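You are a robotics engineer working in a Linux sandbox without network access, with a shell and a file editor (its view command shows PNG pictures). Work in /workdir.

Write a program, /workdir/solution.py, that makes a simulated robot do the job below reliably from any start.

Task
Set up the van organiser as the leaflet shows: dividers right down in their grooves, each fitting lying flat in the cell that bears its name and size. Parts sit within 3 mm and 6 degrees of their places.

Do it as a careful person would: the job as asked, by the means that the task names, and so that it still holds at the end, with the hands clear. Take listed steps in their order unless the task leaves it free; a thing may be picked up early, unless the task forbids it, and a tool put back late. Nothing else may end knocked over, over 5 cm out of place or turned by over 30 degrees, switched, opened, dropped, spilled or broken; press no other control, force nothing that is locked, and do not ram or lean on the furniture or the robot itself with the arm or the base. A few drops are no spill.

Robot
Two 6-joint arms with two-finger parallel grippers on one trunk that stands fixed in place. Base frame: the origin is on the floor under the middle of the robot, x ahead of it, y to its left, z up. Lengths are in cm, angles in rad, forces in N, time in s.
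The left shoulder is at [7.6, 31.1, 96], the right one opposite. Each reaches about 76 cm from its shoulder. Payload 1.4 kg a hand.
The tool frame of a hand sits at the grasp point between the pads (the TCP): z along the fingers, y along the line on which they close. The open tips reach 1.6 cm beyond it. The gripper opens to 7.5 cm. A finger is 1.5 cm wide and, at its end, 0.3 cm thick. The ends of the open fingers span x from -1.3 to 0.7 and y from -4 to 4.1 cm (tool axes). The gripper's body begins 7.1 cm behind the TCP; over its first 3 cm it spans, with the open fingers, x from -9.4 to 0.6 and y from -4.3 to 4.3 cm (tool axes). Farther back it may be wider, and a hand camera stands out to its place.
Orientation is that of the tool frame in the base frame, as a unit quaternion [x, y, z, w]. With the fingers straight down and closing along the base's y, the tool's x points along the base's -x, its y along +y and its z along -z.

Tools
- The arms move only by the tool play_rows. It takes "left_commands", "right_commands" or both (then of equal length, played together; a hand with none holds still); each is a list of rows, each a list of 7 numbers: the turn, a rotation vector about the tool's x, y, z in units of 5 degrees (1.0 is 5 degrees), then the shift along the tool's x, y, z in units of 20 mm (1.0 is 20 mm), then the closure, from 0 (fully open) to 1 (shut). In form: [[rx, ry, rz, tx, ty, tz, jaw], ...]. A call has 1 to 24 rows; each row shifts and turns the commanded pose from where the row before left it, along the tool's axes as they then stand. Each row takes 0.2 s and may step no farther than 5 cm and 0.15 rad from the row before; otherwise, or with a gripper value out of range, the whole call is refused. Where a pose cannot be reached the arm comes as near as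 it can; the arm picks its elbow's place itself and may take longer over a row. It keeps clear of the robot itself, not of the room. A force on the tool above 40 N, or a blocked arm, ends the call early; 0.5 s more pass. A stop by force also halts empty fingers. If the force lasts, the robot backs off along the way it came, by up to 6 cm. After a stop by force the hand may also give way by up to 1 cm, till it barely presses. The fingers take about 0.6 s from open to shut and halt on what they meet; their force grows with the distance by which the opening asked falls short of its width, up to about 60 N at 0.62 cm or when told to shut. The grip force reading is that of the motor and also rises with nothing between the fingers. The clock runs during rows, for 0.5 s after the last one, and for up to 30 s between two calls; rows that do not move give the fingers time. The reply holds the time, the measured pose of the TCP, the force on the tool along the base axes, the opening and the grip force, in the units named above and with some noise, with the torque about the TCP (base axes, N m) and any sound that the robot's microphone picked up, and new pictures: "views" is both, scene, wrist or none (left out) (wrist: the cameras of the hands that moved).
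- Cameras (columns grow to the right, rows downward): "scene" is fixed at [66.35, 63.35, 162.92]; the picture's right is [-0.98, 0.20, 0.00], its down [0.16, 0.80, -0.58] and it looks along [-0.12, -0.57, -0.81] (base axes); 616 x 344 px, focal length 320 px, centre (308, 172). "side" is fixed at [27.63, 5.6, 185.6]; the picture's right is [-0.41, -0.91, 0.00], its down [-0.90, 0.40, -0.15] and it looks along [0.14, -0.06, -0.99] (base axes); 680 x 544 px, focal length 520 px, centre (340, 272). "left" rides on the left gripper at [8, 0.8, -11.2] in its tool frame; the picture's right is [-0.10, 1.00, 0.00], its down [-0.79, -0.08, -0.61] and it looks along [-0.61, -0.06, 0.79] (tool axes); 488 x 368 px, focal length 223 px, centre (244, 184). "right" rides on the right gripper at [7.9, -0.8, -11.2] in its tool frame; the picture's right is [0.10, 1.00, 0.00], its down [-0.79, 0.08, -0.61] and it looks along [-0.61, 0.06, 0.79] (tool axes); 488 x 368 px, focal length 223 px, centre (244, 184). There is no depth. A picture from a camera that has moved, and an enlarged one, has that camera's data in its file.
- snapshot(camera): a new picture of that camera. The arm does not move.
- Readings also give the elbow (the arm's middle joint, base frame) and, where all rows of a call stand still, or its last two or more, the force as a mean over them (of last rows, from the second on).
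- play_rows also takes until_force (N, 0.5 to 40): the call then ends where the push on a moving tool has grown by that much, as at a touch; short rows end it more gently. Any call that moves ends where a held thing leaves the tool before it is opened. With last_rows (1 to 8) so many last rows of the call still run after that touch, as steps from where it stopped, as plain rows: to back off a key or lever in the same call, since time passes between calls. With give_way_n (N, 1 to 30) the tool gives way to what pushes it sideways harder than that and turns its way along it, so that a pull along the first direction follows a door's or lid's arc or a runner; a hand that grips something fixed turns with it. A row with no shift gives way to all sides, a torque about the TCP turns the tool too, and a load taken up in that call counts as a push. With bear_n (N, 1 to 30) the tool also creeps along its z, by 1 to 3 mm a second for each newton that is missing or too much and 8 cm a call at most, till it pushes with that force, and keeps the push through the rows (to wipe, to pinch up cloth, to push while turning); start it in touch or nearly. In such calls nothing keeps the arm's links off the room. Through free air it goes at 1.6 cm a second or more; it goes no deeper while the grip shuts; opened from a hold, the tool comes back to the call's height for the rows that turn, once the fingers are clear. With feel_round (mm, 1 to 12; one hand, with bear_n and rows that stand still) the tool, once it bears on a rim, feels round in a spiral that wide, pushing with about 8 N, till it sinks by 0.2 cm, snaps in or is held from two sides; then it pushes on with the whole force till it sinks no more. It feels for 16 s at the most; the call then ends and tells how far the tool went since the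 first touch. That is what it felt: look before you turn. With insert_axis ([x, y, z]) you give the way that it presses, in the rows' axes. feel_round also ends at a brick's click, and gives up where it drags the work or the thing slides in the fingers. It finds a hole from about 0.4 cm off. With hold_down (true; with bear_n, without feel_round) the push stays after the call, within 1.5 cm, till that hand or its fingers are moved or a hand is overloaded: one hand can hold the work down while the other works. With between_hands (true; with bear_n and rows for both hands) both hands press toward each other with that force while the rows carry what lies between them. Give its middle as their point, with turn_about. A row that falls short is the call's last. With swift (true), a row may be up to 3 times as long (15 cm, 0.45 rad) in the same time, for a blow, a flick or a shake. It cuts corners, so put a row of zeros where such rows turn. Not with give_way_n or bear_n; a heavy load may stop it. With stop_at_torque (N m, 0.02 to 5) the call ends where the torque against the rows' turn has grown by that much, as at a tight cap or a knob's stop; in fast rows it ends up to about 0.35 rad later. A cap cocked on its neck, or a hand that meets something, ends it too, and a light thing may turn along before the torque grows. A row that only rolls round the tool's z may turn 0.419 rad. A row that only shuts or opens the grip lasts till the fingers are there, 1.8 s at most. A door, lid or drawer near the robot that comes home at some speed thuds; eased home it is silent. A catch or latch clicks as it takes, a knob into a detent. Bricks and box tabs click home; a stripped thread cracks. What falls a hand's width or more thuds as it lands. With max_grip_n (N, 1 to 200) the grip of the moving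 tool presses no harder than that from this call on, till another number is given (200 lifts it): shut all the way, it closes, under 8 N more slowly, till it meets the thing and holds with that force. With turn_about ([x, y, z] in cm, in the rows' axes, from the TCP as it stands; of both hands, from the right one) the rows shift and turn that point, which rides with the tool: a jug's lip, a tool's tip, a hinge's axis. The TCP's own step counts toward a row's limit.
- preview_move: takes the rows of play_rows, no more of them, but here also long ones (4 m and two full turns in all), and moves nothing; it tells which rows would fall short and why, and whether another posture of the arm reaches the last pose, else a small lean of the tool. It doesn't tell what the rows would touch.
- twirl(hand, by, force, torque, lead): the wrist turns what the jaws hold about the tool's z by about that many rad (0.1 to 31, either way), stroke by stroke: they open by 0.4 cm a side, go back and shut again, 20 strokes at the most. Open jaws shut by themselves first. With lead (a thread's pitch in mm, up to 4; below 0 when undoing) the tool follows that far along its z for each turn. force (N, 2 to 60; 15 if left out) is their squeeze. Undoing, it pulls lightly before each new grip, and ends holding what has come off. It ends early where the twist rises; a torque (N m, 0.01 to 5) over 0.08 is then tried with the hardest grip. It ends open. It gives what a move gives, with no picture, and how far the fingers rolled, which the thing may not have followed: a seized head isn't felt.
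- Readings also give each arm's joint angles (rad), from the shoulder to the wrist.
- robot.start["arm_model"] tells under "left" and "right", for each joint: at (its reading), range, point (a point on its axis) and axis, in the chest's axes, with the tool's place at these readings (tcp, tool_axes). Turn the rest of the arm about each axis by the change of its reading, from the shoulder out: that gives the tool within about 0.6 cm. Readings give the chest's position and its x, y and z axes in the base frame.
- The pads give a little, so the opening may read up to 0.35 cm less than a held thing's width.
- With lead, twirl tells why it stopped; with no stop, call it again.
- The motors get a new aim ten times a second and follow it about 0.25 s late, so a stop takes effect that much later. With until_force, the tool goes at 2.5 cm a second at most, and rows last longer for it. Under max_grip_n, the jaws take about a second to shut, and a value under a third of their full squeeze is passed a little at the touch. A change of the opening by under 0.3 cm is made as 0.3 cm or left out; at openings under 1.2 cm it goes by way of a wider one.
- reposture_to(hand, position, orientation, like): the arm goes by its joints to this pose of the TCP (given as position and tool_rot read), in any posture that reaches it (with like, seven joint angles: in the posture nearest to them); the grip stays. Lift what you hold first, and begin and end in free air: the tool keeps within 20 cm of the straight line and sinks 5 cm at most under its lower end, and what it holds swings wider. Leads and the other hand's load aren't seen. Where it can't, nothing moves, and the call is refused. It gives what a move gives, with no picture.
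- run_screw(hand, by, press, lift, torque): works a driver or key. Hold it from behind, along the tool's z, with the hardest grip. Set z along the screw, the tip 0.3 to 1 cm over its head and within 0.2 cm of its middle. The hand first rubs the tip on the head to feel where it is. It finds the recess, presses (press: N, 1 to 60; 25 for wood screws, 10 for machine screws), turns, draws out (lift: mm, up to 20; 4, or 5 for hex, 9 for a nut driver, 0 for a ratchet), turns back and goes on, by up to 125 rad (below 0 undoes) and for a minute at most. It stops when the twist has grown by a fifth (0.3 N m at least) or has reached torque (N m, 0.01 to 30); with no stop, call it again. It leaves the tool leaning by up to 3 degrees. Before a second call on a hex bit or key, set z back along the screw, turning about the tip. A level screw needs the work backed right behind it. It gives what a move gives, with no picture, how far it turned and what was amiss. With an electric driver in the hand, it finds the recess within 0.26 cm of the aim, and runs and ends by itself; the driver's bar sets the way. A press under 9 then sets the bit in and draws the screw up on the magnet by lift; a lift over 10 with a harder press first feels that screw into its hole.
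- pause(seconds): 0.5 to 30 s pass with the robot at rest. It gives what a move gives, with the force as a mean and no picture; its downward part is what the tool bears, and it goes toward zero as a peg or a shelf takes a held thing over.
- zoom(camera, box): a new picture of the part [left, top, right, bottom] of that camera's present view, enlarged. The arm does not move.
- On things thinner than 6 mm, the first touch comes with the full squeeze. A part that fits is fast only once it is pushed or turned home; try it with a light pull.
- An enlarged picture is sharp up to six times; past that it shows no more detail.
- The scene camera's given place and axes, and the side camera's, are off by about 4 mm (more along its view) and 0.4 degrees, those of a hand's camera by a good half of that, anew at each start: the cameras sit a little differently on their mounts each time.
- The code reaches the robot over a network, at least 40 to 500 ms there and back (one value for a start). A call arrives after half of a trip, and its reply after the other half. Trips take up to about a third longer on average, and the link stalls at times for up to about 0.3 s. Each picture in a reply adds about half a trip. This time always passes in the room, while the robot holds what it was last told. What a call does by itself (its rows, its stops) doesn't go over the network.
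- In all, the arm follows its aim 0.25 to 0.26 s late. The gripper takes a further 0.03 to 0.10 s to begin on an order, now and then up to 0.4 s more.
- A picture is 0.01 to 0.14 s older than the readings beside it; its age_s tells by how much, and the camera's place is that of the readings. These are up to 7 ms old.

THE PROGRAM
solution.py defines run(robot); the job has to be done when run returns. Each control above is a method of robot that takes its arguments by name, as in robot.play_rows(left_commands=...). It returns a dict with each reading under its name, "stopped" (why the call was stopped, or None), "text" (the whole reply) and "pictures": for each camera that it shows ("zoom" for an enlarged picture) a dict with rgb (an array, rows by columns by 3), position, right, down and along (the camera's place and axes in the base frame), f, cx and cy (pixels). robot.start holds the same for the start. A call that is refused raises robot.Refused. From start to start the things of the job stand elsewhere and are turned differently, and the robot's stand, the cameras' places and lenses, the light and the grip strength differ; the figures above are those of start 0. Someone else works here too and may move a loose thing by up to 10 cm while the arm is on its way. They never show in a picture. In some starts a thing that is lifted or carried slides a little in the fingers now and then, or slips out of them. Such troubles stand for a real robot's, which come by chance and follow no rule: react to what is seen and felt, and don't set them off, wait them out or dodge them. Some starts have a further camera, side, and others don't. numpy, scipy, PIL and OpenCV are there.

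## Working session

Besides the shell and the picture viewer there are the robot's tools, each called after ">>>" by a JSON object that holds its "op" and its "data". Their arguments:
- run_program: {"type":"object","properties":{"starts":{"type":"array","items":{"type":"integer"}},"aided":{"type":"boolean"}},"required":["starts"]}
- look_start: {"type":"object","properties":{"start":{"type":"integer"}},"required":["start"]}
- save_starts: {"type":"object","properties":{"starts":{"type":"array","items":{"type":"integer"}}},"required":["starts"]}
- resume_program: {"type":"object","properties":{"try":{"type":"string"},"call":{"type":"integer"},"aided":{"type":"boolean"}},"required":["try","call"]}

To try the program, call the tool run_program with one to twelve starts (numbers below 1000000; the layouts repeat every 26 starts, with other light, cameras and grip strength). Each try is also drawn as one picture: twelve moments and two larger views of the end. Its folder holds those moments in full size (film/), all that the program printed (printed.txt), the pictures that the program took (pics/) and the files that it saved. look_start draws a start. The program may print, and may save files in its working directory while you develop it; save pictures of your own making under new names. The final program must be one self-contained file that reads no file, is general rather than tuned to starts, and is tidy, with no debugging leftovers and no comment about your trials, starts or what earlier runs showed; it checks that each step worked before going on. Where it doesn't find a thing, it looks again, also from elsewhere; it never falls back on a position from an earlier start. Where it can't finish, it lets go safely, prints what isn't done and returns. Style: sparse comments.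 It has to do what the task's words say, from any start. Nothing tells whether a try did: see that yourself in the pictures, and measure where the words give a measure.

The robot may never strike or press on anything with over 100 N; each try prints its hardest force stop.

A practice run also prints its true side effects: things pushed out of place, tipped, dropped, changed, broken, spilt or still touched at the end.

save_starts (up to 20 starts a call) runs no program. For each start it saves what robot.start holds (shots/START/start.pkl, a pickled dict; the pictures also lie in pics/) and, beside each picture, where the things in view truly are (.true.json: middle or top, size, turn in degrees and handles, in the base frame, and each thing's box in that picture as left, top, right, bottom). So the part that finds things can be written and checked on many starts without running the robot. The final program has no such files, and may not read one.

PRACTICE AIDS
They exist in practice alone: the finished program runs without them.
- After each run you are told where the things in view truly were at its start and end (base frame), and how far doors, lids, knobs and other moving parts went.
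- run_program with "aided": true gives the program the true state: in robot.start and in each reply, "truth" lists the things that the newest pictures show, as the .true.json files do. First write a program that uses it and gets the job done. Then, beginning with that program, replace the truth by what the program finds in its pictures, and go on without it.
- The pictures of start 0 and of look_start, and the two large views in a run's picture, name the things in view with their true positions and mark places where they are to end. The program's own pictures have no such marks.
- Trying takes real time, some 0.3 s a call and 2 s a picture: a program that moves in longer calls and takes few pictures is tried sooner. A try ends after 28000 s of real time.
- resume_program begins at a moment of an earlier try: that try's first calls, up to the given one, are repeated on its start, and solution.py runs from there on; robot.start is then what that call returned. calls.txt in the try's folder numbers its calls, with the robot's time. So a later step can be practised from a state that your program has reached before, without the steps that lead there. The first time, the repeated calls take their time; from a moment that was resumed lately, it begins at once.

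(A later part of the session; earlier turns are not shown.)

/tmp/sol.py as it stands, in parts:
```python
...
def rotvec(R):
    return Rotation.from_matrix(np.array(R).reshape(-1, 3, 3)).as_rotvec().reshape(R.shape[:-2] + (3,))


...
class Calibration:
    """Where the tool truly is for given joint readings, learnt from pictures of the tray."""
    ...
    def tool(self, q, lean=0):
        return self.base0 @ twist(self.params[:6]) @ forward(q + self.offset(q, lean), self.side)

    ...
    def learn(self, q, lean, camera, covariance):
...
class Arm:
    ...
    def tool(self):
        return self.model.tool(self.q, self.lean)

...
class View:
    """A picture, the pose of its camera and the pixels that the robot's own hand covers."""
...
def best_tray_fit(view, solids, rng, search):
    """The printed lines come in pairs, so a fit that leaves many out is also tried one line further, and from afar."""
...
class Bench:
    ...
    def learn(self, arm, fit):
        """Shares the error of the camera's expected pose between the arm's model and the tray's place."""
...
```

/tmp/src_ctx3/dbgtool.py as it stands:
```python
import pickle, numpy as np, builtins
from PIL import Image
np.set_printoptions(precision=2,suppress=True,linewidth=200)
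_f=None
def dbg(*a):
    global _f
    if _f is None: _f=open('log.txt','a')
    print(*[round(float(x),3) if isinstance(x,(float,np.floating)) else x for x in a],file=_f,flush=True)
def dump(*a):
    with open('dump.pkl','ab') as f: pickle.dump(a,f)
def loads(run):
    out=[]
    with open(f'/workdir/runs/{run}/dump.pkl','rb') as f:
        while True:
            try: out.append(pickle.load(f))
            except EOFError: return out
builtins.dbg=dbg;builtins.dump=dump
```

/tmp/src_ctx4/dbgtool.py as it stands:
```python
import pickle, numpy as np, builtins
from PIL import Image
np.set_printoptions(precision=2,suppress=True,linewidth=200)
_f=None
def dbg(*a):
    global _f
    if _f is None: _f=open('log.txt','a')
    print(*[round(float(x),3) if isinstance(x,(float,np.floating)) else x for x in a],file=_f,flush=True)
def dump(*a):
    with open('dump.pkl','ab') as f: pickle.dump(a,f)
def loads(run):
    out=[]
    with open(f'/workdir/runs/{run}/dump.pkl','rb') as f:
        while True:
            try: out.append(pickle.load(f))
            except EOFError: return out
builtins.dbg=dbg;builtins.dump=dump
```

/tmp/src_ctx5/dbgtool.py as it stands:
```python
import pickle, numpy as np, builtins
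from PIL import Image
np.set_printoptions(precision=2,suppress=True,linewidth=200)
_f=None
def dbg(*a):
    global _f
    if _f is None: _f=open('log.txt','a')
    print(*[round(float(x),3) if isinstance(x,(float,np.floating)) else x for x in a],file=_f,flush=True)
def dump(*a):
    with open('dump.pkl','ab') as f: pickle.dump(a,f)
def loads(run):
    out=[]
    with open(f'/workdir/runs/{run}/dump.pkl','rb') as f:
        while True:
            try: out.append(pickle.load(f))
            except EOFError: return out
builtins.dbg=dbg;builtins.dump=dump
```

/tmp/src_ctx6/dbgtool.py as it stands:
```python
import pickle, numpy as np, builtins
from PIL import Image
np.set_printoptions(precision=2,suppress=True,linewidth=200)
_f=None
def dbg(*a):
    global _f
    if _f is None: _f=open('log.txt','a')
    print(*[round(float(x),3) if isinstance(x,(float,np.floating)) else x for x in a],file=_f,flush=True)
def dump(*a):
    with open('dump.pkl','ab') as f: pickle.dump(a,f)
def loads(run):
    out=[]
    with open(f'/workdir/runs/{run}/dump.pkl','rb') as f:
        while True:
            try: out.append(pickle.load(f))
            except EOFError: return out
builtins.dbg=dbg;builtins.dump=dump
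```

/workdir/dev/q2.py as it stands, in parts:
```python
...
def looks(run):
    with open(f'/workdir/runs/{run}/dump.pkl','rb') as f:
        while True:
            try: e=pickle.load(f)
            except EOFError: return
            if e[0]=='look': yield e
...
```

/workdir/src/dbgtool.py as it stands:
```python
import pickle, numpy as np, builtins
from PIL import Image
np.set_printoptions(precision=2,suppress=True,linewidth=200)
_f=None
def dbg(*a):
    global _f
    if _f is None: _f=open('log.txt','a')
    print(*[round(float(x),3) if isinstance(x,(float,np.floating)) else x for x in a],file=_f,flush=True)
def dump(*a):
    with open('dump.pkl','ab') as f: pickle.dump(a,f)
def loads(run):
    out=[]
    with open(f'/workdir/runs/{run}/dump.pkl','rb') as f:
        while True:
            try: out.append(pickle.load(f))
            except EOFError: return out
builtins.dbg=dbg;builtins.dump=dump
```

```bash
cd /workdir; sed -n 344,560p runs/021_start13/log.txt | grep -v "   look" | cut -c1-230
```

```text
    99 inspect coupling 22 0.76 d [ 1.2 -0.3  0.   0.   0.  -0. ] ERR [-0.6 -1.6 -0. ] yaw 0.3 tilt 0/0
    100 inspect coupling 22 0.89 d [ 0.8  1.3 -0.3  2.7 -0.3 -0.3] ERR [ 0.1 -0.3 -0.3] yaw -0.1 tilt 0/0
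PUT coupling 22 right 1.7 from [-12.5 -33.1   1.3] to [  5.  -15.1   1.7] w 2.596 z [ 0.43  0.06 -0.9 ] 1185.6
    101 home coupling 22 0.60 d [ 1.4 -1.2 -0.2 -0.   0.3  0.3] ERR [ 1.6 -1.4 -0.5] yaw 0.2 tilt 0/0
    102 home coupling 22 0.65 d [ 1.2 -0.  -0.2 -0.  -0.5 -0.3] ERR [ 2.8 -1.2 -0.7] yaw -0.1 tilt 1/0
    at [ 0.3  0.2  1.3 -0.1  0.   0.1]
    shut 2.47 2.596 [-0.3 -0.   1.4  0.  -0.2  0.2]
    103 grip coupling 22 0.81 d [ 0.5  0.4 -0.7  0.  -0.1  0.4] ERR [ 1.9  0.2 -0.6] yaw -0.4 tilt 0/0 tray [1.1 0.8] 0.4/0
    104 grip coupling 22 0.72 d [ 0.4  0.1 -0.2 -0.  -0.2 -0. ] ERR [ 2.6 -0.  -1.3] yaw -0.4 tilt 1/0 tray [0.9 0.5] 0.4/0
    down [-0.   0.3 -0.  -0.2 -0.   0.6] [-11.7, -4.6, 2.5]
    105 inspect coupling 22 0.90 d [-2.6 -0.1 -0.  -0.   0.   0.5] ERR [ 1.5  0.7 -0. ] yaw -0.1 tilt 0/0 tray [1.7 0.5] 0.4/0
    106 inspect coupling 22 0.90 d [ 0. -0.  0. -0.  0.  0.] ERR [ 1.2  0.3 -0. ] yaw -0.2 tilt 0/0 tray [1.6 0.2] 0.3/0
PUT coupling 22 right 2.4 from [  4.8 -15.2   1.7] to [  5.1 -15.2   1.7] w 2.596 z [ 0.43  0.02 -0.9 ] 1232.7
    107 home coupling 22 0.78 d [-0.5  0.  -0.   0.  -0.   0.1] ERR [-0.6 -0.1 -0. ] yaw -0.2 tilt 0/0 tray [ 0.6 -0.2] 0.2/0
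    108 home coupling 22 0.80 d [ 0.1 -0.   0.  -0.  -0.4 -0.3] ERR [0.2 0.3 0. ] yaw -0.4 tilt 0/0 tray [1.1 0.2] 0.3/0
    at [ 0.3  0.5  0.6  0.4 -0.2  0.1]
    shut 2.45 2.596 [ 0.2  0.4  0.6  0.4 -0.3  0.1]
STOP right stopped in row 7 (right hand): the held thing left the tool; the commanded pose is now the measured one "clock: 1253.9\nleft_position: [22.76, 48.04, 100.8]\nleft_tool_rot: [-0.007, 1.0, 0.002, 0.01]\nleft_wrist_force: 
TROUBLE coupling 22 the arm was stopped
MOVED large coupling [  4.7 -15.2   1.7] -> [  4.5 -15.5   1.7] 0 1.0
    cover cross 22 0.614 0.108
    cover tee 22 0.786 1.646
    cover elbow 22 0.636 2.38
    cover cross 15 0.759 4.17
    cover tee 15 0.716 0.536
    cover elbow 15 0.853 0.172
    cover coupling 15 0.223 0.006
    stray coupling 22 [  4.5 -15.    2. ] 0.591 [  4.71 -15.21   2.24]
    stray coupling 22 [ -2.5 -12.5   0.8] 0.586 [  4.61 -15.25   2.13]
    stray coupling 22 [-2.5 -1.   0.2] -0.013 [-3.26  3.34  3.32]
    stray coupling 22 [-10.    4.    1.4] 0.202 [-11.07   2.95   2.33]
    109 inspect coupling 22 0.80 d [ 0.8  3.  -5.5  0.   0.8  1.1] ERR [ 1.3  0.1 -0. ] yaw 0.1 tilt 0/0 tray [1.7 0.7] 0.3/0
    110 inspect coupling 22 0.80 d [-0.2  0.2 -0.   0.  -0.   0. ] ERR [ 0.5 -0.8 -0. ] yaw 0.1 tilt 0/0 tray [0.9 0.1] 0.2/0
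PUT coupling 22 right 5.0 from [  4.5 -15.6   1.7] to [  5.  -15.2   1.7] w 2.596 z [ 0.43 -0.14 -0.89] 1308.4
    111 home coupling 22 0.79 d [ 0.4 -0.2 -0.  -0.   0.1 -0.2] ERR [ 0.5 -0.3 -0. ] yaw -0.1 tilt 0/0 tray [1.2 0.3] 0.3/0
    112 home coupling 22 0.77 d [0.1 0.1 0.1 0.  0.6 0.1] ERR [ 0.6 -0.4  0. ] yaw 0.0 tilt 1/0 tray [1.2 0.3] 0.3/0
    at [ 1.6 -0.6  1.2 -0.1  0.1  0.1]
    shut 2.47 2.596 [ 1.4 -0.5  1.4 -0.2  0.1  0.1]
    113 grip coupling 22 0.63 d [-0.7 -0.  -0.2 -0.  -0.2  0. ] ERR [-0.  -0.6 -0.6] yaw 0.5 tilt 1/13 tray [0.6 0.1] 0.3/0
    114 grip coupling 22 0.71 d [ 0.1 -0.1  0.  -0.   0.2  0.1] ERR [ 0.8 -0.1 -0.4] yaw 0.1 tilt 0/14 tray [1.2 0.5] 0.4/0
    down [-0.1 -0.4  0.3 -0.5 -0.1  0.4] [-10.7, -3.2, 2.1]
    115 inspect coupling 22 0.99 d [-0.8 -3.3 -0.8 13.9 -0.   0.3] ERR [ 1.3  0.3 -0. ] yaw -0.4 tilt 0/3 tray [1.1 0.6] 0.3/0
    116 inspect coupling 22 0.70 d [-0.2 -0.3  0.  -0.   0.  -0.6] ERR [ 3.4  1.2 -0. ] yaw -1.0 tilt 0/3 tray [3.1 1.2] 0.3/0
    117 inspect coupling 22 0.90 d [ 0.2  0.5 -0.   0.  -0.   0.5] ERR [ 1.4 -0.3 -0. ] yaw -0.6 tilt 0/3 tray [1.4 0.3] 0.2/0
PUT coupling 22 right 3.9 from [  5.1 -14.8   1.7] to [  5.1 -15.2   1.7] w 2.596 z [ 0.41  0.08 -0.91] 1374.0
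    118 home coupling 22 0.78 d [ 0.3 -0.2  0.1  0.   0.1  0. ] ERR [ 0.5 -0.2  0.1] yaw -0.5 tilt 0/3 tray [0.8 0.2] 0.3/0
    119 home coupling 22 0.81 d [ 0.3  0.   0.1  0.   0.4 -0.1] ERR [ 0.8 -0.1  0.2] yaw -0.5 tilt 0/3 tray [1.1 0.2] 0.4/0
    at [ 0.6 -0.3 -0.7  0.1  0.2  0.1]
    shut 2.45 2.596 [ 0.4 -0.1 -0.5 -0.   0.1  0.1]
    120 grip coupling 22 0.36 d [ 1.  -0.1 -0.4  0.   2.2 -0.3] ERR [ 3.7 -1.2 14.8] yaw -2.7 tilt 2/26 tray [1.  0.2] 0.4/0
    121 grip coupling 22 0.69 d [  3.8  -1.7 -14.7  -0.2 -26.2   2.7] ERR [ 1.1  0.4 -0.1] yaw 0.6 tilt 26/25 tray [1.1 0.4] 0.4/0
    122 grip coupling 22 0.69 d [  3.8  -1.7 -14.7  -0.2 -26.2   2.7] ERR [ 1.1  0.4 -0.1] yaw 0.6 tilt 26/25 tray [1.1 0.4] 0.4/0
    123 grip coupling 22 0.00 d [0. 0. 0. 0. 0. 0.] ERR [ 0.6 -0.3 -0.4] yaw 0.4 tilt 1/6 tray [1.1 0.4] 0.4/0
TROUBLE placing coupling 22 the coupling 22 has slid in the fingers
    124 grip coupling 22 0.57 d [-0.  -0.  -0.8  0.   0.3 -0.2] ERR [ 0.6  0.  -0.9] yaw 0.2 tilt 0/6 tray [1.1 0.4] 0.4/0
STOP right stopped in row 8 (right hand): the held thing left the tool; the commanded pose is now the measured one "clock: 1424.4\nleft_position: [57.22, -1.24, 89.78]\nleft_tool_rot: [0.863, 0.324, -0.046, 0.384]\nleft_wrist_forc
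TROUBLE placing coupling 22 the arm was stopped
TROUBLE coupling 22 the arm was stopped
    cover cross 22 0.505 0.471
    cover tee 22 0.579 0.945
    cover elbow 22 0.154 1.721
    cover cross 15 0.786 1.954
    cover tee 15 0.801 0.235
    cover elbow 15 0.826 0.175
    cover coupling 15 0.216 0.039
    stray coupling 22 [  5.5 -16.5   2.6] 0.483 [  5.82 -16.7    1.83]
    stray coupling 22 [ -2.5 -12.5   0.8] 0.364 [  5.7  -16.98   1.95]
    stray coupling 22 [-10.5   5.    2. ] 0.005 [-9.58  3.74  1.72]
    stray coupling 22 [-10.   10.   -0.4] -0.002 [-9.57 13.4   1.73]
    125 inspect coupling 22 0.90 d [-1.9  0.1 -1.3 -0.   2.9 -1.6] ERR [ 1.7  0.1 -0. ] yaw 0.3 tilt 0/124 tray [1.3 0.8] 0.4/0
PUT coupling 22 right 9.0 from [  5.7 -16.7   1.7] to [  5.1 -15.1   1.7] w 2.596 z [ 0.6 -0.  -0.8] 1471.4
    126 home coupling 22 0.61 d [-0.3  0.  -0.1  0.  -0.2  0.6] ERR [ 1.3 -0.1 -0.2] yaw 0.9 tilt 0/124 tray [1.4 0.6] 0.3/0
    127 home coupling 22 0.57 d [-0.2  0.1  0.1 -0.  -0.4  0.5] ERR [ 1.1  0.  -0.1] yaw 1.4 tilt 1/124 tray [1.4 0.6] 0.3/0
    at [-0.5  0.2 -0.3  0.1 -0.3  0.3]
    shut 2.82 2.596 [ 0.2 -0.5  0.2  0.1 -0.2 -0.3]
TROUBLE coupling 22 the coupling 22 was missed
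    128 inspect coupling 22 0.86 d [ 0.2 -1.   0.   0.   0.6  1. ] ERR [ 1.9 -0.3 -0. ] yaw 0.5 tilt 0/125 tray [ 0.9 -0.8] 0.4/0
PUT coupling 22 right 10.4 from [  5.7 -16.7   1.7] to [  5.1 -15.1   1.7] w 2.596 z [ 0.41  0.   -0.91] 1512.0
    129 home coupling 22 0.64 d [-0.1  0.1 -0.1  0.  -0.1 -0.1] ERR [ 1.6 -0.1 -0.1] yaw 0.2 tilt 0/125 tray [ 1.  -0.5] 0.2/0
    130 home coupling 22 0.61 d [-0.1  0.   0.1  0.  -0.2  0. ] ERR [ 1.1  0.1 -0.1] yaw 0.2 tilt 0/125 tray [ 0.7 -0.3] 0.2/0
    at [-1.1  0.4 -0.9  0.  -0.4 -0.1]
    shut 2.84 2.596 [-0.9 -0.4 -0.2  0.3 -0.4  0.1]
TROUBLE coupling 22 the coupling 22 was missed
    131 inspect coupling 22 0.85 d [ 0.3 -0.1  0.  -0.   0.3  0.1] ERR [ 0.3 -1.7 -0. ] yaw 0.3 tilt 0/125 tray [ 0.4 -1. ] 0.2/0
PUT coupling 22 right 12.0 from [  5.6 -16.7   1.7] to [  5.1 -15.    1.7] w 2.596 z [ 0.7   0.01 -0.71] 1553.3
    132 home coupling 22 0.71 d [-0.6  1.2 -0.1  0.  -0.4  0.2] ERR [-0.3 -0.5 -0.1] yaw 0.4 tilt 0/125 tray [ 0.4 -1. ] 0.2/0
    133 home coupling 22 0.62 d [-0.   0.2 -0.1 -0.  -0.2 -0.4] ERR [-0.4 -0.3 -0.2] yaw -0.0 tilt 1/125 tray [ 0.4 -1. ] 0.2/0
    at [ 0.7 -0.  -0.  -0.   0.1  0.3]
    shut 2.82 2.596 [ 0.6 -0.9  0.7 -0.2  0.1  0.3]
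TROUBLE coupling 22 the coupling 22 was missed
    134 inspect coupling 22 0.94 d [ 0.7 -1.5  0.2 -0.   0.5 -0. ] ERR [ 1.4 -1.5 -0. ] yaw 0.1 tilt 0/126 tray [ 1.2 -0.9] 0.3/0
PUT coupling 22 right 14.2 from [  5.7 -16.6   1.7] to [  5.2 -14.9   1.7] w 2.596 z [ 0.46  0.2  -0.86] 1598.3
    135 home coupling 22 0.63 d [-0.6 -0.  -0.  -0.  -0.1  1.2] ERR [ 0.4 -1.6 -0. ] yaw 1.3 tilt 0/126 tray [ 0.7 -0.9] 0.4/0
    136 home coupling 22 0.70 d [ 0.1  0.4  0.  -0.  -0.2 -1. ] ERR [ 1.1 -0.8 -0. ] yaw 0.4 tilt 0/126 tray [ 1.2 -0.5] 0.4/0
    at [-1.  -0.2 -0.2 -0.8 -0.4  0.5]
    shut 2.91 2.596 [-1.6 -0.2  0.5 -0.9 -0.8  0.4]
TROUBLE coupling 22 the coupling 22 was missed
    137 inspect coupling 22 0.84 d [ 0.3 -0.2  0.  -0.   0.3  0.2] ERR [ 1.4 -1.8 -0. ] yaw -0.4 tilt 0/127 tray [ 1.9 -1.4] 0.5/1
DONE coupling 22 8 1639.0
    138 inspect cross 15 0.89 d [-0.5  1.7 -0.  -0.  -0.1 -0.3] ERR [ 0.2 -1.1 -0.4] yaw -0.1 tilt 0/0
PUT cross 15 right 1.9 from [ -1.  -25.6   1. ] to [ -4.9 -11.8   1.4] w 1.93 z [ 0.24  0.03 -0.97] 1643.6
    139 home cross 15 0.75 d [-0.3 -0.8 -0.3 -0.2 -0.1  0.1] ERR [ 1.1 -1.3 -0.7] yaw 0.0 tilt 0/0
    140 home cross 15 0.62 d [ 0.3 -0.1  0.1 -0.3  0.2 -0. ] ERR [ 1.1 -1.  -0.6] yaw 0.0 tilt 0/0
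    at [ 0.1  0.2 -0.7  0.1 -0.1  0. ]
    shut 1.8 1.93 [-0.2  0.2 -0.5  0.  -0.2 -0.1]
    141 grip cross 15 0.72 d [-0.  -0.3  0.  -0.1 -0.2  0. ] ERR [ 1.6 -0.4  0. ] yaw 0.6 tilt 0/1 tray [ 1.6 -0.5] 0.5/1
    142 grip cross 15 0.84 d [ 0.  -0.1  0.   0.2 -0.1  0.1] ERR [1.6 0.1 0.2] yaw 0.7 tilt 0/1 tray [ 1.6 -0.2] 0.6/1
    down [ 0.4  0.5  1.  -0.1  0.   0.1] [1.5, 0.6, 2.9]
    143 inspect cross 15 0.86 d [ 0.9 -0.4  0.   0.   0.  -0.1] ERR [ 3.2 -0.1 -0.3] yaw 0.6 tilt 0/0 tray [2.9 0.6] 0.7/1
DONE cross 15 1 1682.5
    144 inspect tee 15 0.85 d [ 2.4  1.5  0.   0.  -0.   0.5] ERR [ 3.  -0.7 -0.4] yaw 0.1 tilt 0/0
PUT tee 15 right 2.4 from [  8.4 -36.8   1. ] to [-6.2 -1.1  1.4] w 1.93 z [ 0.61  0.11 -0.78] 1692.7
    145 home tee 15 0.90 d [-2.  -0.1 -0.2 -0.  -0.  -0.1] ERR [ 1.1 -1.2 -0.6] yaw 0.0 tilt 0/0
    146 home tee 15 0.87 d [-0.9 -0.1 -0.9 -0.   0.3  0.1] ERR [ 0.3 -1.4 -1.6] yaw 0.1 tilt 0/0
TROUBLE tee 15 the hand met something
    147 inspect tee 15 0.83 d [ 1.7 -0.6  1.2  0.1 -0.3 -0.2] ERR [ 2.  -1.7 -0.4] yaw -0.0 tilt 0/0
PUT tee 15 right 5.5 from [  8.3 -36.9   1. ] to [-6.2 -1.1  1.4] w 1.93 z [ 0.74  0.1  -0.67] 1715.3
    148 home tee 15 0.86 d [-0.9  0.7 -0.5 -0.1  0.1  0.1] ERR [ 1.  -1.2 -0.9] yaw 0.1 tilt 0/0
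    149 home tee 15 0.86 d [ 0.4 -0.1  0.1  0.   0.  -0. ] ERR [ 1.4 -1.2 -0.7] yaw 0.1 tilt 0/0
    at [ 0.2  0.1 -0.7  0.  -0.5 -0.2]
    shut 1.79 1.93 [ 0.   0.1 -0.7  0.  -0.5 -0.2]
    150 grip tee 15 0.92 d [ 0.2 -0.1 -0.2 -0.1 -0.2  0.3] ERR [ 1.7  0.9 -0.8] yaw -0.2 tilt 0/0 tray [1.5 0.6] 0.5/1
    151 grip tee 15 0.00 d [0. 0. 0. 0. 0. 0.] ERR [ 1.7  0.7 -0.1] yaw -0.5 tilt 0/0 tray [1.5 0.6] 0.5/1
TROUBLE placing tee 15 the tee 15 has slid in the fingers
    152 grip tee 15 0.90 d [-0.2  0.   0.  -0.   0.1 -0. ] ERR [ 2.   0.7 -1.2] yaw -0.6 tilt 1/1 tray [1.5 0.6] 0.5/1
    153 grip tee 15 0.00 d [0. 0. 0. 0. 0. 0.] ERR [ 1.1  0.6 -0.6] yaw -0.6 tilt 0/0 tray [1.5 0.6] 0.5/1
    down [ 0.   0.6  1.   0.5 -0.1 -0.5] [-0.8, 0.1, 2.5]
    154 inspect tee 15 0.87 d [-0.   0.2 -0.   0.   0.  -0.3] ERR [ 1.8  0.7 -0.4] yaw 0.3 tilt 0/0 tray [2.2 1.1] 0.6/1
DONE tee 15 2 1769.5
    155 inspect elbow 15 0.84 d [ 1.8  0.8  0.   0.  -0.   0.3] ERR [ 4.  -2.5 -0.4] yaw 0.0 tilt 0/0
TROUBLE elbow 15 the hands cannot get at the elbow 15
    156 inspect elbow 15 0.81 d [-0.8  1.6 -3.   1.8 -1.3 -1.3] ERR [ 3.7 -0.9 -3.5] yaw -1.2 tilt 2/0
TROUBLE elbow 15 the hands cannot get at the elbow 15
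    157 inspect elbow 15 0.92 d [-0.4 -2.6  3.1 -1.8  1.3  1.1] ERR [ 2.3 -2.8 -0.3] yaw -0.2 tilt 0/0
TROUBLE elbow 15 the hands cannot get at the elbow 15
    158 inspect elbow 15 0.85 d [ 2.   1.2 -0.  -0.   0.   0.2] ERR [ 4.7 -2.8 -0.4] yaw -0.0 tilt 0/0
TROUBLE elbow 15 the hands cannot get at the elbow 15
    159 inspect elbow 15 0.83 d [-1.   1.3 -2.4  1.7 -0.8 -1.1] ERR [ 4.1 -1.2 -2.9] yaw -1.1 tilt 2/0
TROUBLE elbow 15 the hands cannot get at the elbow 15
    160 inspect elbow 15 0.89 d [-1.1 -2.1  2.5 -1.7  0.8  1.1] ERR [ 2.4 -2.4 -0.4] yaw -0.0 tilt 0/0
TROUBLE elbow 15 the hands cannot get at the elbow 15
    161 inspect elbow 15 0.83 d [ 1.   0.4 -0.  -0.   0.  -0.2] ERR [ 3.4 -2.5 -0.4] yaw -0.2 tilt 0/0
TROUBLE elbow 15 the hands cannot get at the elbow 15
CRASH Traceback (most recent call last):
  File "/workdir/src/h_job.py", line 353, in run
```

```bash
cd /workdir; ls runs/021_start13 | head -20; ls runs/021_start13/film | head -30; tail -3 runs/021_start13/calls.txt | cut -c1-300; cat runs/021_start13/printed.txt | head; cat dev/p1.py; cat dev/ns.py
```

```text
calls.txt
dump.pkl
film
film.png
log.txt
n
pics
printed.txt
solution.py
00_0s.png
01_50s.png
02_107s.png
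03_189s.png
04_295s.png
05_451s.png
06_619s.png
07_808s.png
08_1006s.png
09_1241s.png
10_1530s.png
11_1884s.png
1062 1871.1 s zoom
1063 1882.4 s play_rows
1064 1884.1 s play_rows
Stopped: it is taking too long.
Not in place: coupling 22, elbow 15, coupling 15
import sys,time; sys.path[:0]=['/workdir/src','/workdir/dev']
from dbgtool import *
from h_job import *
from common import load,tray_xy,truth
def from_truth(f,t,o):
    c=np.array(t['centre'])-o;yaw=rad(t['yaw'])+{'tee':np.pi/2,'elbow':np.pi/2}.get(f.kind,0);R=rot(EZ*yaw)
    if 35>t['tilt']>3 and not (f.kind=='coupling' and (c[2]<0 or c[0]<13)) and c[2]>.2:
        d=c[:2]-np.clip(c[:2],BOARD[0,:2]+3,BOARD[1,:2]-3);d=unit(np.r_[d,0])
        if f.kind=='coupling': d=R[:,0]*np.sign(R[:,0]@d+1e-9)
        R=rot(np.cross(EZ,d)*rad(t['tilt']))@R
    return frame(R,c-R@f.middle)
class R: pass
def make(st):
    r=R();r.start=load(st);o=tray_xy(st);J=Job(r)
    for a in J.arms: a.model.base0=inv(flat(*o))
    J.trunk=[Solid.upright(TRUNK).placed(inv(flat(*o)))]
    J.leaflet=leaflet_solids(flat(19,0,-1.2))
    for f in J.fittings: f.pose=from_truth(f,[t for t in truth(st) if t['name']==('large ' if f.size==22 else 'small ')+f.kind][0],o)
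    for d,y in zip(J.dividers,RACK_Y): d.pose=flat(RACK_X,y,1.8)
    return J
if __name__=='__main__':
    J=make(22);f=J.fittings[5];print(f.name,f.pose.round(2))
    for p in J.parts[:11]: p.pose=p.target
    arm=J.arms[1];g=f.grasps;tools=f.pose@g.pose;q=arm.joints(tools);room=joint_room(q)
    free=clearance(J.solids(f),tools,hand_balls(g.width+PLAY,arm.side),1.0)
    for i in np.argsort(-np.where(free>0,room,-9))[:8]: print(round(room[i],3),round(free[i],2),q[i],tools[i][:3,2],g.width[i].round(1),g.cost[i].round(1))
    print()
    for i in np.argsort(-room)[:8]: print(round(room[i],3),round(free[i],2),q[i],tools[i][:3,2],g.width[i].round(1),g.cost[i].round(1))
    print(J.arms[1].reply['arm_model']['right'] if 'arm_model' in J.arms[1].reply else '')
import sys;from data import *
run=sys.argv[1];ns=[]
for a in sys.argv[2:]: ns+=list(range(int(a.split('-')[0]),int(a.split('-')[-1])+1))
ims=[np.array(Image.open(f'/workdir/runs/{run}/n/{n:03d}.jpg').resize((488,368))) for n in ns]
sheet(ims,min(4,len(ims)),'a',1 if len(ims)>2 else 1.6)
```

```bash
cd /workdir; sed -n 270,345p runs/021_start23/log.txt | cut -c1-200; sed -n 498,545p runs/021_start23/log.txt | cut -c1-200
```

```text
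    72 home tee 22 0.92 d [-0.6 -0.9 -0.  -0.1 -0.  -0.2] ERR [-0.4 -3.8 -0.2] yaw 0.5 tilt 7/8
    at [1.5 1.1 0.9 0.4 0.5 0.2]
    shut 2.52 2.596 [1.4 1.2 1.1 0.4 0.5 0.1]
      look right [ 0.1   0.44 -0.16] [ 65  65 117 120] 
    73 grip tee 22 0.86 d [ 0.1  0.3  0.3 -0.4  0.3 -0.3] ERR [-0.2  0.4 -0.2] yaw 0.4 tilt 1/1 tray [0.  0.5] 0.3/0
      look right [ 0.39 -0.49  0.92] [ 54  54 101 112] 
    74 grip tee 22 0.94 d [-0.  -0.   0.1 -0.3 -0.2 -0.1] ERR [ 0.4  1.  -0.5] yaw 0.3 tilt 1/0 tray [0.1 0.7] 0.3/0
    down [ 0.4  0.1  0.6  0.  -0.1 -0.1] [0.9, 0.8, 2.3]
      look right [-13.75  -0.59  -3.3 ] [254 254 332 332] 
SHOVED 1.338 0.049 0.001 True
    75 inspect tee 22 0.87 d [-0.2  0.6 -0.  -0.   0.  -0.2] ERR [13.3  1.  -0. ] yaw 0.1 tilt 0/0 tray [13.1  1.2] 0.4/0
DONE tee 22 1 1102.3
      look left no tray [0 0 0 0] 
    76 inspect elbow 22 0.87 d [ 3.7 -2.9  3.6 -0.  -0.   1. ] ERR [ 0.8  0.9 -0. ] yaw 0.0 tilt 0/0
PUT elbow 22 left 4.2 from [16.2 33.4  1.3] to [-14.8  16.7   1.3] w 2.596 z [ 0.72  0.25 -0.65] 1118.5
      look left no tray [0 0 0 0] 
    77 home elbow 22 0.62 d [-1.6 -0.1 -0.3  0.3 -0.2  0.5] ERR [ 2.3  1.4 -0.3] yaw 0.5 tilt 0/0
      look left no tray [0 0 0 0] 
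    78 home elbow 22 0.59 d [-1.   0.1 -0.2 -0.3  0.8 -0.9] ERR [ 3.3  1.9 -0.7] yaw -0.4 tilt 1/0
    at [ 0.7  0.4  0.4  0.2 -1.1 -0.3]
    shut 2.47 2.596 [-1.5 -0.6 -0.   0.3 -1.3 -0.5]
      look left no tray [ 0  0 23 55] 
    79 grip elbow 22 0.65 d [-0.3 -0.7 -0.2 -0.2  0.3  0.9] ERR [ 1.7 -2.7 -1.1] yaw -0.4 tilt 1/1
      look left no tray [0 0 0 0] 
    80 grip elbow 22 0.84 d [ 0.4 -0.   0.3  0.3 -1.5  0.1] ERR [ 2.3 -1.7 -1.5] yaw 0.3 tilt 2/1
    down [-0.1 -0.3 -0.6  0.  -0.8  0.3] [4.4, -1.2, -3.8]
      look left no tray [ 87 158 109 232] MISSING
TROUBLE elbow 22 the tray has moved
      look left [12.74  0.59 -1.34] [387 393 539 553] 
SHOVED -1.258 -0.028 0.003 True
FIND TRAY [-0.26 -0.11  0.  ] False
      look left [ 0.3  -0.47 -1.07] [160 160 220 220] 
    81 inspect elbow 22 0.88 d [ 3.2  0.2 -0.   0.   0.  -0.4] ERR [-0.2  1.1 -0. ] yaw -0.4 tilt 0/0
PUT elbow 22 right 1.5 from [-14.8  17.    1.3] to [ 3.5 -6.3  1.7] w 2.596 z [-0.    0.34 -0.94] 1194.9
      look right no tray [28 28 60 61] 
    82 home elbow 22 0.93 d [ 2.6  1.9 -0.1  0.   0.  -0.2] ERR [-2.   3.6 -0.1] yaw -0.6 tilt 0/0
      look right no tray [26 26 55 55] 
    83 home elbow 22 0.94 d [-0.1  0.  -0.2 -0.1  0.2 -0. ] ERR [-2.   3.6 -0.4] yaw -0.6 tilt 0/0
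    at [-0.1  0.7 -1.3 -0.  -0.1 -0.5]
    shut 2.48 2.596 [-0.7  0.1 -0.7  0.2 -0.2 -0.3]
      look right [-4.09 -0.42 -3.51] [ 89  89 159 162] 
    84 grip elbow 22 0.82 d [-0.5  0.   0.2 -0.2 -0.1  0.1] ERR [2.  1.6 0.2] yaw 0.0 tilt 1/0 tray [2.  0.9] 0.4/0
      look right [2.22 0.63 3.62] [ 81  81 138 141] 
    85 grip elbow 22 0.82 d [ 0.   0.   0.1 -0.1 -0.4  0. ] ERR [2.1 0.7 0.1] yaw -0.5 tilt 1/1 tray [1.7 0.6] 0.4/0
    down [-0.1  0.1  0.8 -0.4 -0.2  0.1] [-8.4, -1.5, 1.9]
      look right [-6.97  2.3  -1.46] [229 229 315 315] 
SHOVED 0.658 -0.235 0.002 True
    86 inspect elbow 22 0.95 d [ 0.2  1.3 -0.  -0.   0.  -0.2] ERR [ 8.4 -1.1 -0. ] yaw 0.3 tilt 0/0 tray [ 8.1 -1.8] 0.5/0
DONE elbow 22 3 1261.3
      look right no tray [0 0 0 0] 
    87 inspect coupling 22 0.79 d [ -6.1  -4.5   3.5 -16.   -0.1   0.1] ERR [ 2.7 -6.4  0.8] yaw 0.7 tilt 0/1
PUT coupling 22 right 1.3 from [-10.9 -42.6   1.4] to [  5.7 -15.3   1.7] w 2.596 z [ 0.25 -0.14 -0.96] 1267.8
      look right no tray [0 0 0 0] 
    88 home coupling 22 0.62 d [ 4.9  0.1 -0.4  0.  -0.3  0.1] ERR [-1.3 -3.7  0.4] yaw 0.8 tilt 1/1
      look right no tray [0 0 0 0] 
    89 home coupling 22 0.57 d [ 0.3  0.7 -0.2  0.   0.  -0.2] ERR [-2.  -4.   0.2] yaw 0.6 tilt 0/1
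    at [-1.1 -0.4 -0.4 -0.1 -0.3  0.1]
    shut 2.47 2.596 [-1.1 -0.4 -0.3 -0.1 -0.3  0.1]
      look right [ 8.31 -0.27  0.81] [ 97  97 163 167] 
SHOVED -0.763 0.055 -0.003 True
    90 grip coupling 22 0.68 d [-0.1 -0.1 -0.2 -0.1  0.5  0.3] ERR [-0.8 -1.   0.5] yaw 0.1 tilt 1/1 tray [ 0.6 -1.3] 0.3/0
      look right [ 0.52 -0.53  0.33] [ 60  63 109 114] 
    91 grip coupling 22 0.72 d [-0.3 -0.1 -0.1 -0.   0.3  0.2] ERR [-1.  -1.5  0.4] yaw -0.1 tilt 0/0 tray [ 0.4 -1.1] 0.2/0
    down [ 0.4  0.5 -0.2  0.1 -0.1  0.3] [2.2, -0.5, 4.3]
      look right [-0.98 -1.93 -0.1 ] [182 202 292 312] 
    92 inspect coupling 22 0.89 d [-0.2  1.1 -0.   0.  -0.   0.1] ERR [ 1.4 -0.2 -0. ] yaw 0.3 tilt 0/0 tray [ 1.1 -0.3] 0.2/0
DONE coupling 22 1 1321.7
      look right [-4.71  0.46 -0.71] [ 57  57 129 129] 
    93 inspect cross 15 0.83 d [-1.2 -3.3  0.   0.   0.   0. ] ERR [ 3.9 -0.8 -0.3] yaw 0.2 tilt 0/0
PUT cross 15 right 1.9 from [ -0.6 -25.6   1. ] to [ -5.  -12.3   1.4] w 1.93 z [ 0.24  0.03 -0.97] 1326.8
      look right [3.97 0.53 0.48] [ 40  41 117 123] 
    94 home cross 15 0.79 d [-0.3  2.8 -0.1 -0.2 -0.   0. ] ERR [ 1.1 -1.4 -0.4] yaw 0.2 tilt 0/0
      look right [-0.21  0.19  0.37] [33 33 90 93] 
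    95 home cross 15 0.68 d [-0.3 -0.3 -0.  -0.3  0.   0. ] ERR [ 1.4 -1.7 -0.5] yaw 0.2 tilt 1/0
    at [-0.7 -0.4 -0.4  0.1 -0.4 -0. ]
    shut 1.8 1.93 [-0.7 -0.4 -0.3  0.1 -0.4 -0. ]
      look right [ 0.09 -0.63 -0.38] [169 174 270 275] 
    153 inspect divider 0.99 d [-0.4 -0.   0.1  0.2 -0.4  0.1] ERR [0.3 1.7 0.1] yaw 0.4 tilt 0/0 tray [-0.1  1. ] 0.3/0
    154 inspect divider 0.99 d [-0.4 -0.   0.1  0.2 -0.4  0.1] ERR [0.3 1.7 0.1] yaw 0.4 tilt 0/0 tray [-0.1  1. ] 0.3/0
DONE divider 0 1949.0
      look right [0.02 0.11 0.38] [231 234 306 309] 
    155 inspect cross 22 0.84 d [ 0.3 -0.3  0.  -0.  -0.  -0.1] ERR [ 0.5  0.7 -0. ] yaw 0.3 tilt 0/0 tray [-0.  1.] 0.4/0
DONE cross 22 0 1953.4
      look right no tray [169 169 244 244] MISSING
TROUBLE tee 22 the tray has moved
      look left [0.59 1.1  0.03] [318 332 475 492] 
FIND TRAY [-0.32 -0.13  0.  ] False
      look right [-9.77  0.58 -0.01] [182 182 259 259] 
SHOVED 0.978 -0.056 -0.001 True
    156 inspect tee 22 0.87 d [ 0.3 -0.3  0.  -0.  -0.   0. ] ERR [10.1 -0.2 -0. ] yaw 0.1 tilt 0/0 tray [9.6 0.3] 0.3/0
DONE tee 22 1 1990.8
      look right [0.07 0.25 0.33] [100 100 191 192] 
    157 inspect elbow 22 0.86 d [ 0.1  0.1 -0.  -0.   0.  -0.1] ERR [ 9.7  0.7 -0. ] yaw 0.1 tilt 0/0 tray [ 9.3 -0.1] 0.4/0
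DONE elbow 22 0 1997.5
      look right no tray [ 23  46  52 107] 
    158 inspect coupling 22 0.87 d [ 8.3  1.2  0.   0.   0.  -0. ] ERR [ 1.9 -1.1 -0. ] yaw 0.5 tilt 0/0 tray [ 9.3 -0.1] 0.4/0
PUT coupling 22 right 2.9 from [  5.  -15.4   1.7] to [  5.8 -15.2   1.7] w 2.596 z [ 0.26 -0.02 -0.96] 2002.1
      look right [ 9.36  1.15 -0.4 ] [ 91  94 153 160] 
SHOVED -0.915 -0.111 -0.002 True
    159 home coupling 22 0.81 d [-8.4 -1.3 -0.   0.   0.3 -0. ] ERR [ 0.7 -1.  -0.1] yaw 0.4 tilt 0/0 tray [ 0.  -1.3] 0.3/0
      look right [0.72 0.59 0.84] [ 57  60 109 113] 
    160 home coupling 22 0.80 d [ 0.5 -0.   0.1 -0.   0.2 -0.1] ERR [ 0.2 -1.2  0. ] yaw 0.3 tilt 0/0 tray [-0.  -1.4] 0.3/0
    at [ 6.4 -0.2  3.4  0.4 -0.5 -0. ]
TROUBLE coupling 22 the hand met something
      look right [-6.16 -0.81 -1.29] [127 128 259 261] 
SHOVED 0.623 0.08 -0.001 True
    161 inspect coupling 22 0.93 d [-0.4  0.1 -0.1 -0.  -0.5  0.2] ERR [ 6.4 -0.5 -0. ] yaw 0.4 tilt 0/0 tray [ 6.  -0.7] 0.3/0
DONE coupling 22 1 2032.5
      look right [ 5.74 -0.   -0.66] [115 115 219 262] 
    162 inspect cross 15 0.84 d [-0.1  0.2 -0.  -0.   0.   0.1] ERR [ 1.5 -1.2 -0.4] yaw 0.2 tilt 0/0 tray [ 2.3 -1.2] 0.2/0
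DONE cross 15 0 2038.0
      look right [ 2.61 -0.59 -0.2 ] [141 148 278 293] 
    163 inspect tee 15 0.78 d [-0.4 -0.1 -0.   0.  -0.   0. ] ERR [ 0.3 -0.5 -0.4] yaw -0.4 tilt 0/0 tray [ 0.4 -1.1] 0.1/0
DONE tee 15 0 2042.8
      look right [ 1.26 -1.63  0.26] [140 140 237 238] 
    164 inspect elbow 15 0.84 d [-0.4 -0.2  0.   0.  -0.  -0.1] ERR [-0.3 -0.2 -0.4] yaw 0.2 tilt 0/0 tray [-0.6 -0.4] 0.1/0
DONE elbow 15 0 2047.7
      look right [ 1.17 -1.91 -0.51] [ 68  68 141 141] 
    165 inspect coupling 15 0.95 d [ 0.1 -0.1  0.  -0.  -0.   0.2] ERR [-0.5  0.4 -0.4] yaw -0.2 tilt 0/0 tray [-0.8  0.6] 0.2/0
DONE coupling 15 0 2054.3
ROUND
      look right [0.05 0.24 0.5 ] [213 213 327 327] 
      look right [-0.92  0.66 -0.  ] [177 177 299 312] 
    166 inspect divider 0.89 d [ 0.5  0.1  0.4 -0.4  0.  -0. ] ERR [-0.4  0.5  0.4] yaw 0.4 tilt 0/0 tray [-0.3  0. ] 0.4/0
```

```bash
cd /workdir; cat dev/q2.py | head -40; cat dev/data.py | head -60; cat dev/q3.py
```

```text
import sys,time,pickle; sys.path[:0]=['/workdir/src','/workdir/dev']
from dbgtool import *
from d_view import *
def looks(run):
    with open(f'/workdir/runs/{run}/dump.pkl','rb') as f:
        while True:
            try: e=pickle.load(f)
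            except EOFError: return
            if e[0]=='look': yield e
if __name__=='__main__':
  rng=np.random.default_rng(0);run=sys.argv[1];sig=float(sys.argv[2]);t0=time.time()
  for n,e in enumerate(looks(run)):
    _,name,q,lean,width,pic,solids,guess,truth,slide,base0,mount0,load=e
    v=View(pic,guess,mount0,width)
    f=best_tray_fit(v,solids,rng,n<2)
    tcp=inv(mount0)
    s='%3d %-5s %s %-22s %s'%(n,name,'G' if f.good else '-',tuple(map(int,f[2:])),((f.pose@tcp)[:3,3]-(guess@tcp)[:3,3])*10 if f.good else 'MISSING'*int(f.missing))
    if sig:
        bad=0
        for k in range(2):
            g2=moved(f.pose if f.good else guess,rng.normal(0,sig,3)*[1,1,.5])@twist(np.r_[0,0,0,rng.normal(0,.01,3)]);v.pose=g2
            f2=best_tray_fit(v,solids,rng,False);d=((f2.pose@tcp)[:3,3]-((f.pose if f.good else guess)@tcp)[:3,3])*10
            s+=' | '+('ok' if f2.good and norm(d)<3 else 'WRONG %s %s%s'%(d.round(0),tuple(map(int,f2[2:])),' FIRM'*int(f2.firm)) if f2.good else 'none'+' M'*int(f2.missing))
    print(s,flush=True)
  print(time.time()-t0)
import sys; sys.path[:0]=['/workdir/src','/workdir/dev']
from dbgtool import *
from d_view import *
from common import tray_xy
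def views(run,tags):
    out=[]
    for e in loads(run):
        if e[0] in tags:
            v=View(e[1],e[2],e[3],e[4]);v.tag=e[0];v.truth=e[5];v.extra=e[6:];v.width=e[4];out.append(v)
    return out
def sheet(ims,cols,name='a',scale=1):
    ims=[np.clip(i,0,255).astype(np.uint8) for i in ims];ims+=[ims[0]*0]*(-len(ims)%cols)
    im=Image.fromarray(np.vstack([np.hstack(ims[i:i+cols]) for i in range(0,len(ims),cols)]))
    im.resize((int(im.width*scale),int(im.height*scale)),Image.LANCZOS).save(f'/workdir/view/{name}.png')
from q2 import *
from data import sheet
ims=[]
for a in sys.argv[1:]:
    run,ns=a.split(':');ns=list(map(int,ns.split(',')))
    for n,e in enumerate(looks(run)):
        if n not in ns: continue
        _,name,q,lean,width,pic,solids,guess,truth,slide,base0,mount0,load=e
        v=View(pic,guess,mount0,width);f=best_tray_fit(v,solids,np.random.default_rng(0),False);v.pose=f.pose
        use=np.where(TRAY_KIND==0,~hidden_by(TRAY[:-1],TRAY_POINTS,v.eye,0.15),tray_outline(v.eye))&v.shows(TRAY_POINTS,4)&~hidden_by(solids,TRAY_POINTS+0.05*EZ,v.eye,0.15)
        im=cv2.resize((v.rgb/255)**.6*255,None,fx=2,fy=2)
        for u in v.project(TRAY_POINTS[use]): cv2.circle(im,tuple(int(x) for x in u*2),1,(255,0,0),-1)
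        cv2.putText(im,'%d %s'%(n,tuple(map(int,f[2:]))),(4,20),0,.7,(255,255,255),2);ims.append(im)
sheet(ims,2,'a',.8)
```

```bash
cd /workdir/dev; cat > r1.py <<'E'
from q2 import *
import os
def sights(run):
    fn=f'/tmp/s_{run}.pkl'
    if os.path.exists(fn): return pickle.load(open(fn,'rb'))
    rng=np.random.default_rng(0);out=[]
    for n,e in enumerate(looks(run)):
        _,name,q,lean,width,pic,solids,guess,truth,slide,base0,mount0,load=e
        f=best_tray_fit(View(pic,guess,mount0,width),solids,rng,n<2 or (n<14 and len([o for o in out if o['name']==name])<3))
        tr=[t for t in truth or [] if t['name']=='van organiser']
        if f.good: out.append(dict(n=n,name=name,q=q,lean=lean,pose=f.pose,cov=f.covariance,firm=f.firm,fit=tuple(map(int,f[2:])),base0=base0,mount0=mount0,load=load,guess=guess,tray=tr[0]['centre'] if tr else None))
    pickle.dump(out,open(fn,'wb'));return out
if __name__=='__main__':
  run=sys.argv[1];S=sights(run)
  for name,side in (('left',1),('right',-1)):
    s=[x for x in S if x['name']==name and x['firm']]
    M=Calibration(side,s[0]['base0'],s[0]['mount0'])
    M.sights=[(x['q'],x['lean'],x['pose'],x['cov']+np.diag([.1]*3+[.002]*3)**2) for x in s[:-1]]
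    for _ in range(4): M.learn(s[-1]['q'],s[-1]['lean'],s[-1]['pose'],s[-1]['cov']);M.sights.pop()
    M.local=None
    print(name,len(s),np.degrees(M.params[12:]).round(2))
    for x in s:
        T=x['pose']@inv(M.mount);P=M.tool(x['q'],x['lean']);d=(T[:3,3]-P[:3,3])*10
        if norm(d)>float(sys.argv[2]): print(x['n'],x['fit'],d.round(1),np.degrees(rotvec(T[:3,:3]@P[:3,:3].T)).round(1),'q',x['q'].round(2),x['lean'].round(0),x['load'],x['tray'])
E
time python3 r1.py 021_start23 4
```

```text
left 35 [-0.53  0.1  -0.26 -0.93 -1.52 -2.61 -0.2  -0.07 -0.03 -0.07 -0.18 -0.1   0.26  0.33  0.72]
right 93 [-1.77  0.38 -0.6   5.28  2.26  3.01 -0.21 -0.13 -0.05 -0.09 -0.17 -0.1   0.62  0.64  1.46]
4 (365, 365, 482, 482) [-4.1 -3.  -0.4] [ 0.2 -0.5  0.2] q [ 0.36  1.16  0.55  1.34  1.57 -1.85] [ 1.  0. -0. -1. -1. -1.] False [56.3, -13.0, 75.2]
9 (117, 117, 174, 174) [-5.   2.6 -1.8] [0.2 0.1 0.1] q [-0.45  1.2   0.54  1.19  1.02  1.55] [ 1.  1. -0.  1. -1.  1.] False [56.3, -13.0, 75.2]
37 (214, 214, 272, 307) [-3.9  1.  -0.2] [0.  0.1 0.1] q [-0.32  1.26  0.66  1.25  0.97  1.66] [-1.  1. -1.  1. -1.  1.] False [56.3, -13.0, 75.2]
120 (253, 253, 330, 330) [-12.1  -0.2  -2.8] [ 0.1  0.2 -0.1] q [0.09 1.27 0.47 1.23 1.32 1.37] [-1.  1. -1.  1. -1.  1.] False [56.0, -13.2, 75.2]
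133 (229, 229, 315, 315) [-7.2  2.2 -1.5] [ 0.   0.1 -0.2] q [-0.11  1.25  0.52  1.28  1.26  1.52] [-1.  1. -1.  1. -1.  1.] False [56.0, -13.2, 75.2]
203 (167, 167, 242, 242) [-17.1  -0.8 -13.7] [-0.3  2.6 -0.2] q [0.06 1.26 0.5  1.26 1.24 1.69] [-1.  1. -1.  1.  1. -1.] False [56.0, -13.2, 75.2]
205 (180, 180, 256, 256) [-7.9  0.1 -0.2] [-0.  -0.  -0.2] q [0.06 1.23 0.53 1.24 1.24 1.69] [ 1. -0. -0. -0. -1.  1.] False [56.0, -13.2, 75.2]
206 (100, 100, 191, 192) [-7.7  1.3  0.2] [ 0.  -0.5 -0.1] q [0.03 1.18 0.49 1.09 1.43 0.6 ] [-1. -1.  1. -1.  1. -1.] False [56.0, -13.2, 75.2]
210 (126, 127, 257, 259) [-4.9  1.  -1.1] [ 0.  -0.  -0.1] q [ 0.04  1.14  0.57  1.2   1.34 -1.09] [ 1.  1. -1.  1. -1. -1.] False [56.0, -13.2, 75.2]
222 (177, 177, 288, 288) [-3.6 -0.9 -1.9] [ 0.1 -0.7 -0.2] q [ 0.28  1.17  0.51  1.32  1.38 -0.91] [-1.  1. -1. -1. -1. -1.] False [56.0, -13.2, 75.2]
real	0m18.406s
user	0m17.883s
sys	0m0.605s
```

```bash
cd /workdir/dev; ls ../runs/021_start23/pics | wc -l; ls ../runs/021_start23/pics | sed -n 600,612p; cat > r2.py <<'E'
from q2 import *
run=sys.argv[1];ns=list(map(int,sys.argv[2:]));n=-1;last=None
with open(f'/workdir/runs/{run}/dump.pkl','rb') as f:
    while True:
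        try: e=pickle.load(f)
        except EOFError: break
        if e[0]=='look':
            n+=1;p=e[5];last=p
            if n in ns: print(n,{k:(np.round(v,3) if k!='rgb' else 0) for k,v in p.items()})
        elif e[0]=='note' and n in ns: print('   zoom',{k:(np.round(v,3) if k!='rgb' else 0) for k,v in e[1].items()})
E
python3 r2.py 021_start23 119 120 133 203 205 206
```

```text
848
590_zoom.png
594_right.json
594_right.png
595_zoom.json
595_zoom.png
608_right.json
608_right.png
609_zoom.json
609_zoom.png
611_right.json
611_right.png
612_zoom.json
612_zoom.png
119 {'position': array([ 49.32, -12.68,  82.71]), 'right': array([-0.13,  0.99, -0.06]), 'down': array([0.29, 0.09, 0.95]), 'along': array([ 0.95,  0.11, -0.3 ]), 'f': np.float64(222.7), 'cx': np.float64(244.0), 'cy': np.float64(184.0), 'age_s': np.float64(0.039), 'rgb': 0}
   zoom {'position': array([ 49.32, -12.69,  82.7 ]), 'right': array([-0.13,  0.99, -0.06]), 'down': array([0.29, 0.09, 0.95]), 'along': array([ 0.95,  0.11, -0.3 ]), 'f': np.float64(551.6), 'cx': np.float64(232.9), 'cy': np.float64(260.8), 'age_s': np.float64(0.027), 'rgb': 0}
120 {'position': array([ 55.39, -12.49,  95.54]), 'right': array([0.9 , 0.37, 0.23]), 'down': array([ 0.24, -0.86,  0.44]), 'along': array([ 0.37, -0.34, -0.86]), 'f': np.float64(222.7), 'cx': np.float64(244.0), 'cy': np.float64(184.0), 'age_s': np.float64(0.04), 'rgb': 0}
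   zoom {'position': array([ 55.4 , -12.5 ,  95.53]), 'right': array([0.9 , 0.37, 0.23]), 'down': array([ 0.24, -0.86,  0.44]), 'along': array([ 0.36, -0.34, -0.86]), 'f': np.float64(610.5), 'cx': np.float64(172.7), 'cy': np.float64(455.4), 'age_s': np.float64(0.023), 'rgb': 0}
133 {'position': array([ 58.68, -22.22,  96.43]), 'right': array([0.99, 0.03, 0.13]), 'down': array([-0.02, -0.93,  0.36]), 'along': array([ 0.13, -0.36, -0.93]), 'f': np.float64(222.7), 'cx': np.float64(244.0), 'cy': np.float64(184.0), 'age_s': np.float64(0.027), 'rgb': 0}
   zoom {'position': array([ 58.68, -22.23,  96.43]), 'right': array([0.99, 0.03, 0.13]), 'down': array([-0.02, -0.93,  0.36]), 'along': array([ 0.13, -0.36, -0.93]), 'f': np.float64(871.8), 'cx': np.float64(189.2), 'cy': np.float64(563.7), 'age_s': np.float64(0.051), 'rgb': 0}
203 {'position': array([ 59.1 , -13.51,  96.94]), 'right': array([0.99, 0.04, 0.11]), 'down': array([ 0.  , -0.95,  0.32]), 'along': array([ 0.12, -0.32, -0.94]), 'f': np.float64(222.7), 'cx': np.float64(244.0), 'cy': np.float64(184.0), 'age_s': np.float64(0.023), 'rgb': 0}
205 {'position': array([ 59.18, -13.61,  97.88]), 'right': array([0.99, 0.03, 0.14]), 'down': array([-0.01, -0.95,  0.32]), 'along': array([ 0.14, -0.31, -0.94]), 'f': np.float64(222.7), 'cx': np.float64(244.0), 'cy': np.float64(184.0), 'age_s': np.float64(0.035), 'rgb': 0}
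   zoom {'position': array([ 59.18, -13.6 ,  97.88]), 'right': array([0.99, 0.03, 0.14]), 'down': array([-0.01, -0.95,  0.32]), 'along': array([ 0.14, -0.31, -0.94]), 'f': np.float64(650.4), 'cx': np.float64(235.2), 'cy': np.float64(493.6), 'age_s': np.float64(0.048), 'rgb': 0}
206 {'position': array([ 51.71, -21.47,  94.78]), 'right': array([0.37, 0.88, 0.3 ]), 'down': array([ 0.45, -0.45,  0.77]), 'along': array([ 0.81, -0.15, -0.56]), 'f': np.float64(222.7), 'cx': np.float64(244.0), 'cy': np.float64(184.0), 'age_s': np.float64(0.03), 'rgb': 0}
   zoom {'position': array([ 51.76, -21.49,  94.88]), 'right': array([0.37, 0.88, 0.3 ]), 'down': array([ 0.44, -0.45,  0.78]), 'along': array([ 0.82, -0.15, -0.56]), 'f': np.float64(970.3), 'cx': np.float64(291.9), 'cy': np.float64(676.4), 'age_s': np.float64(0.039), 'rgb': 0}
```

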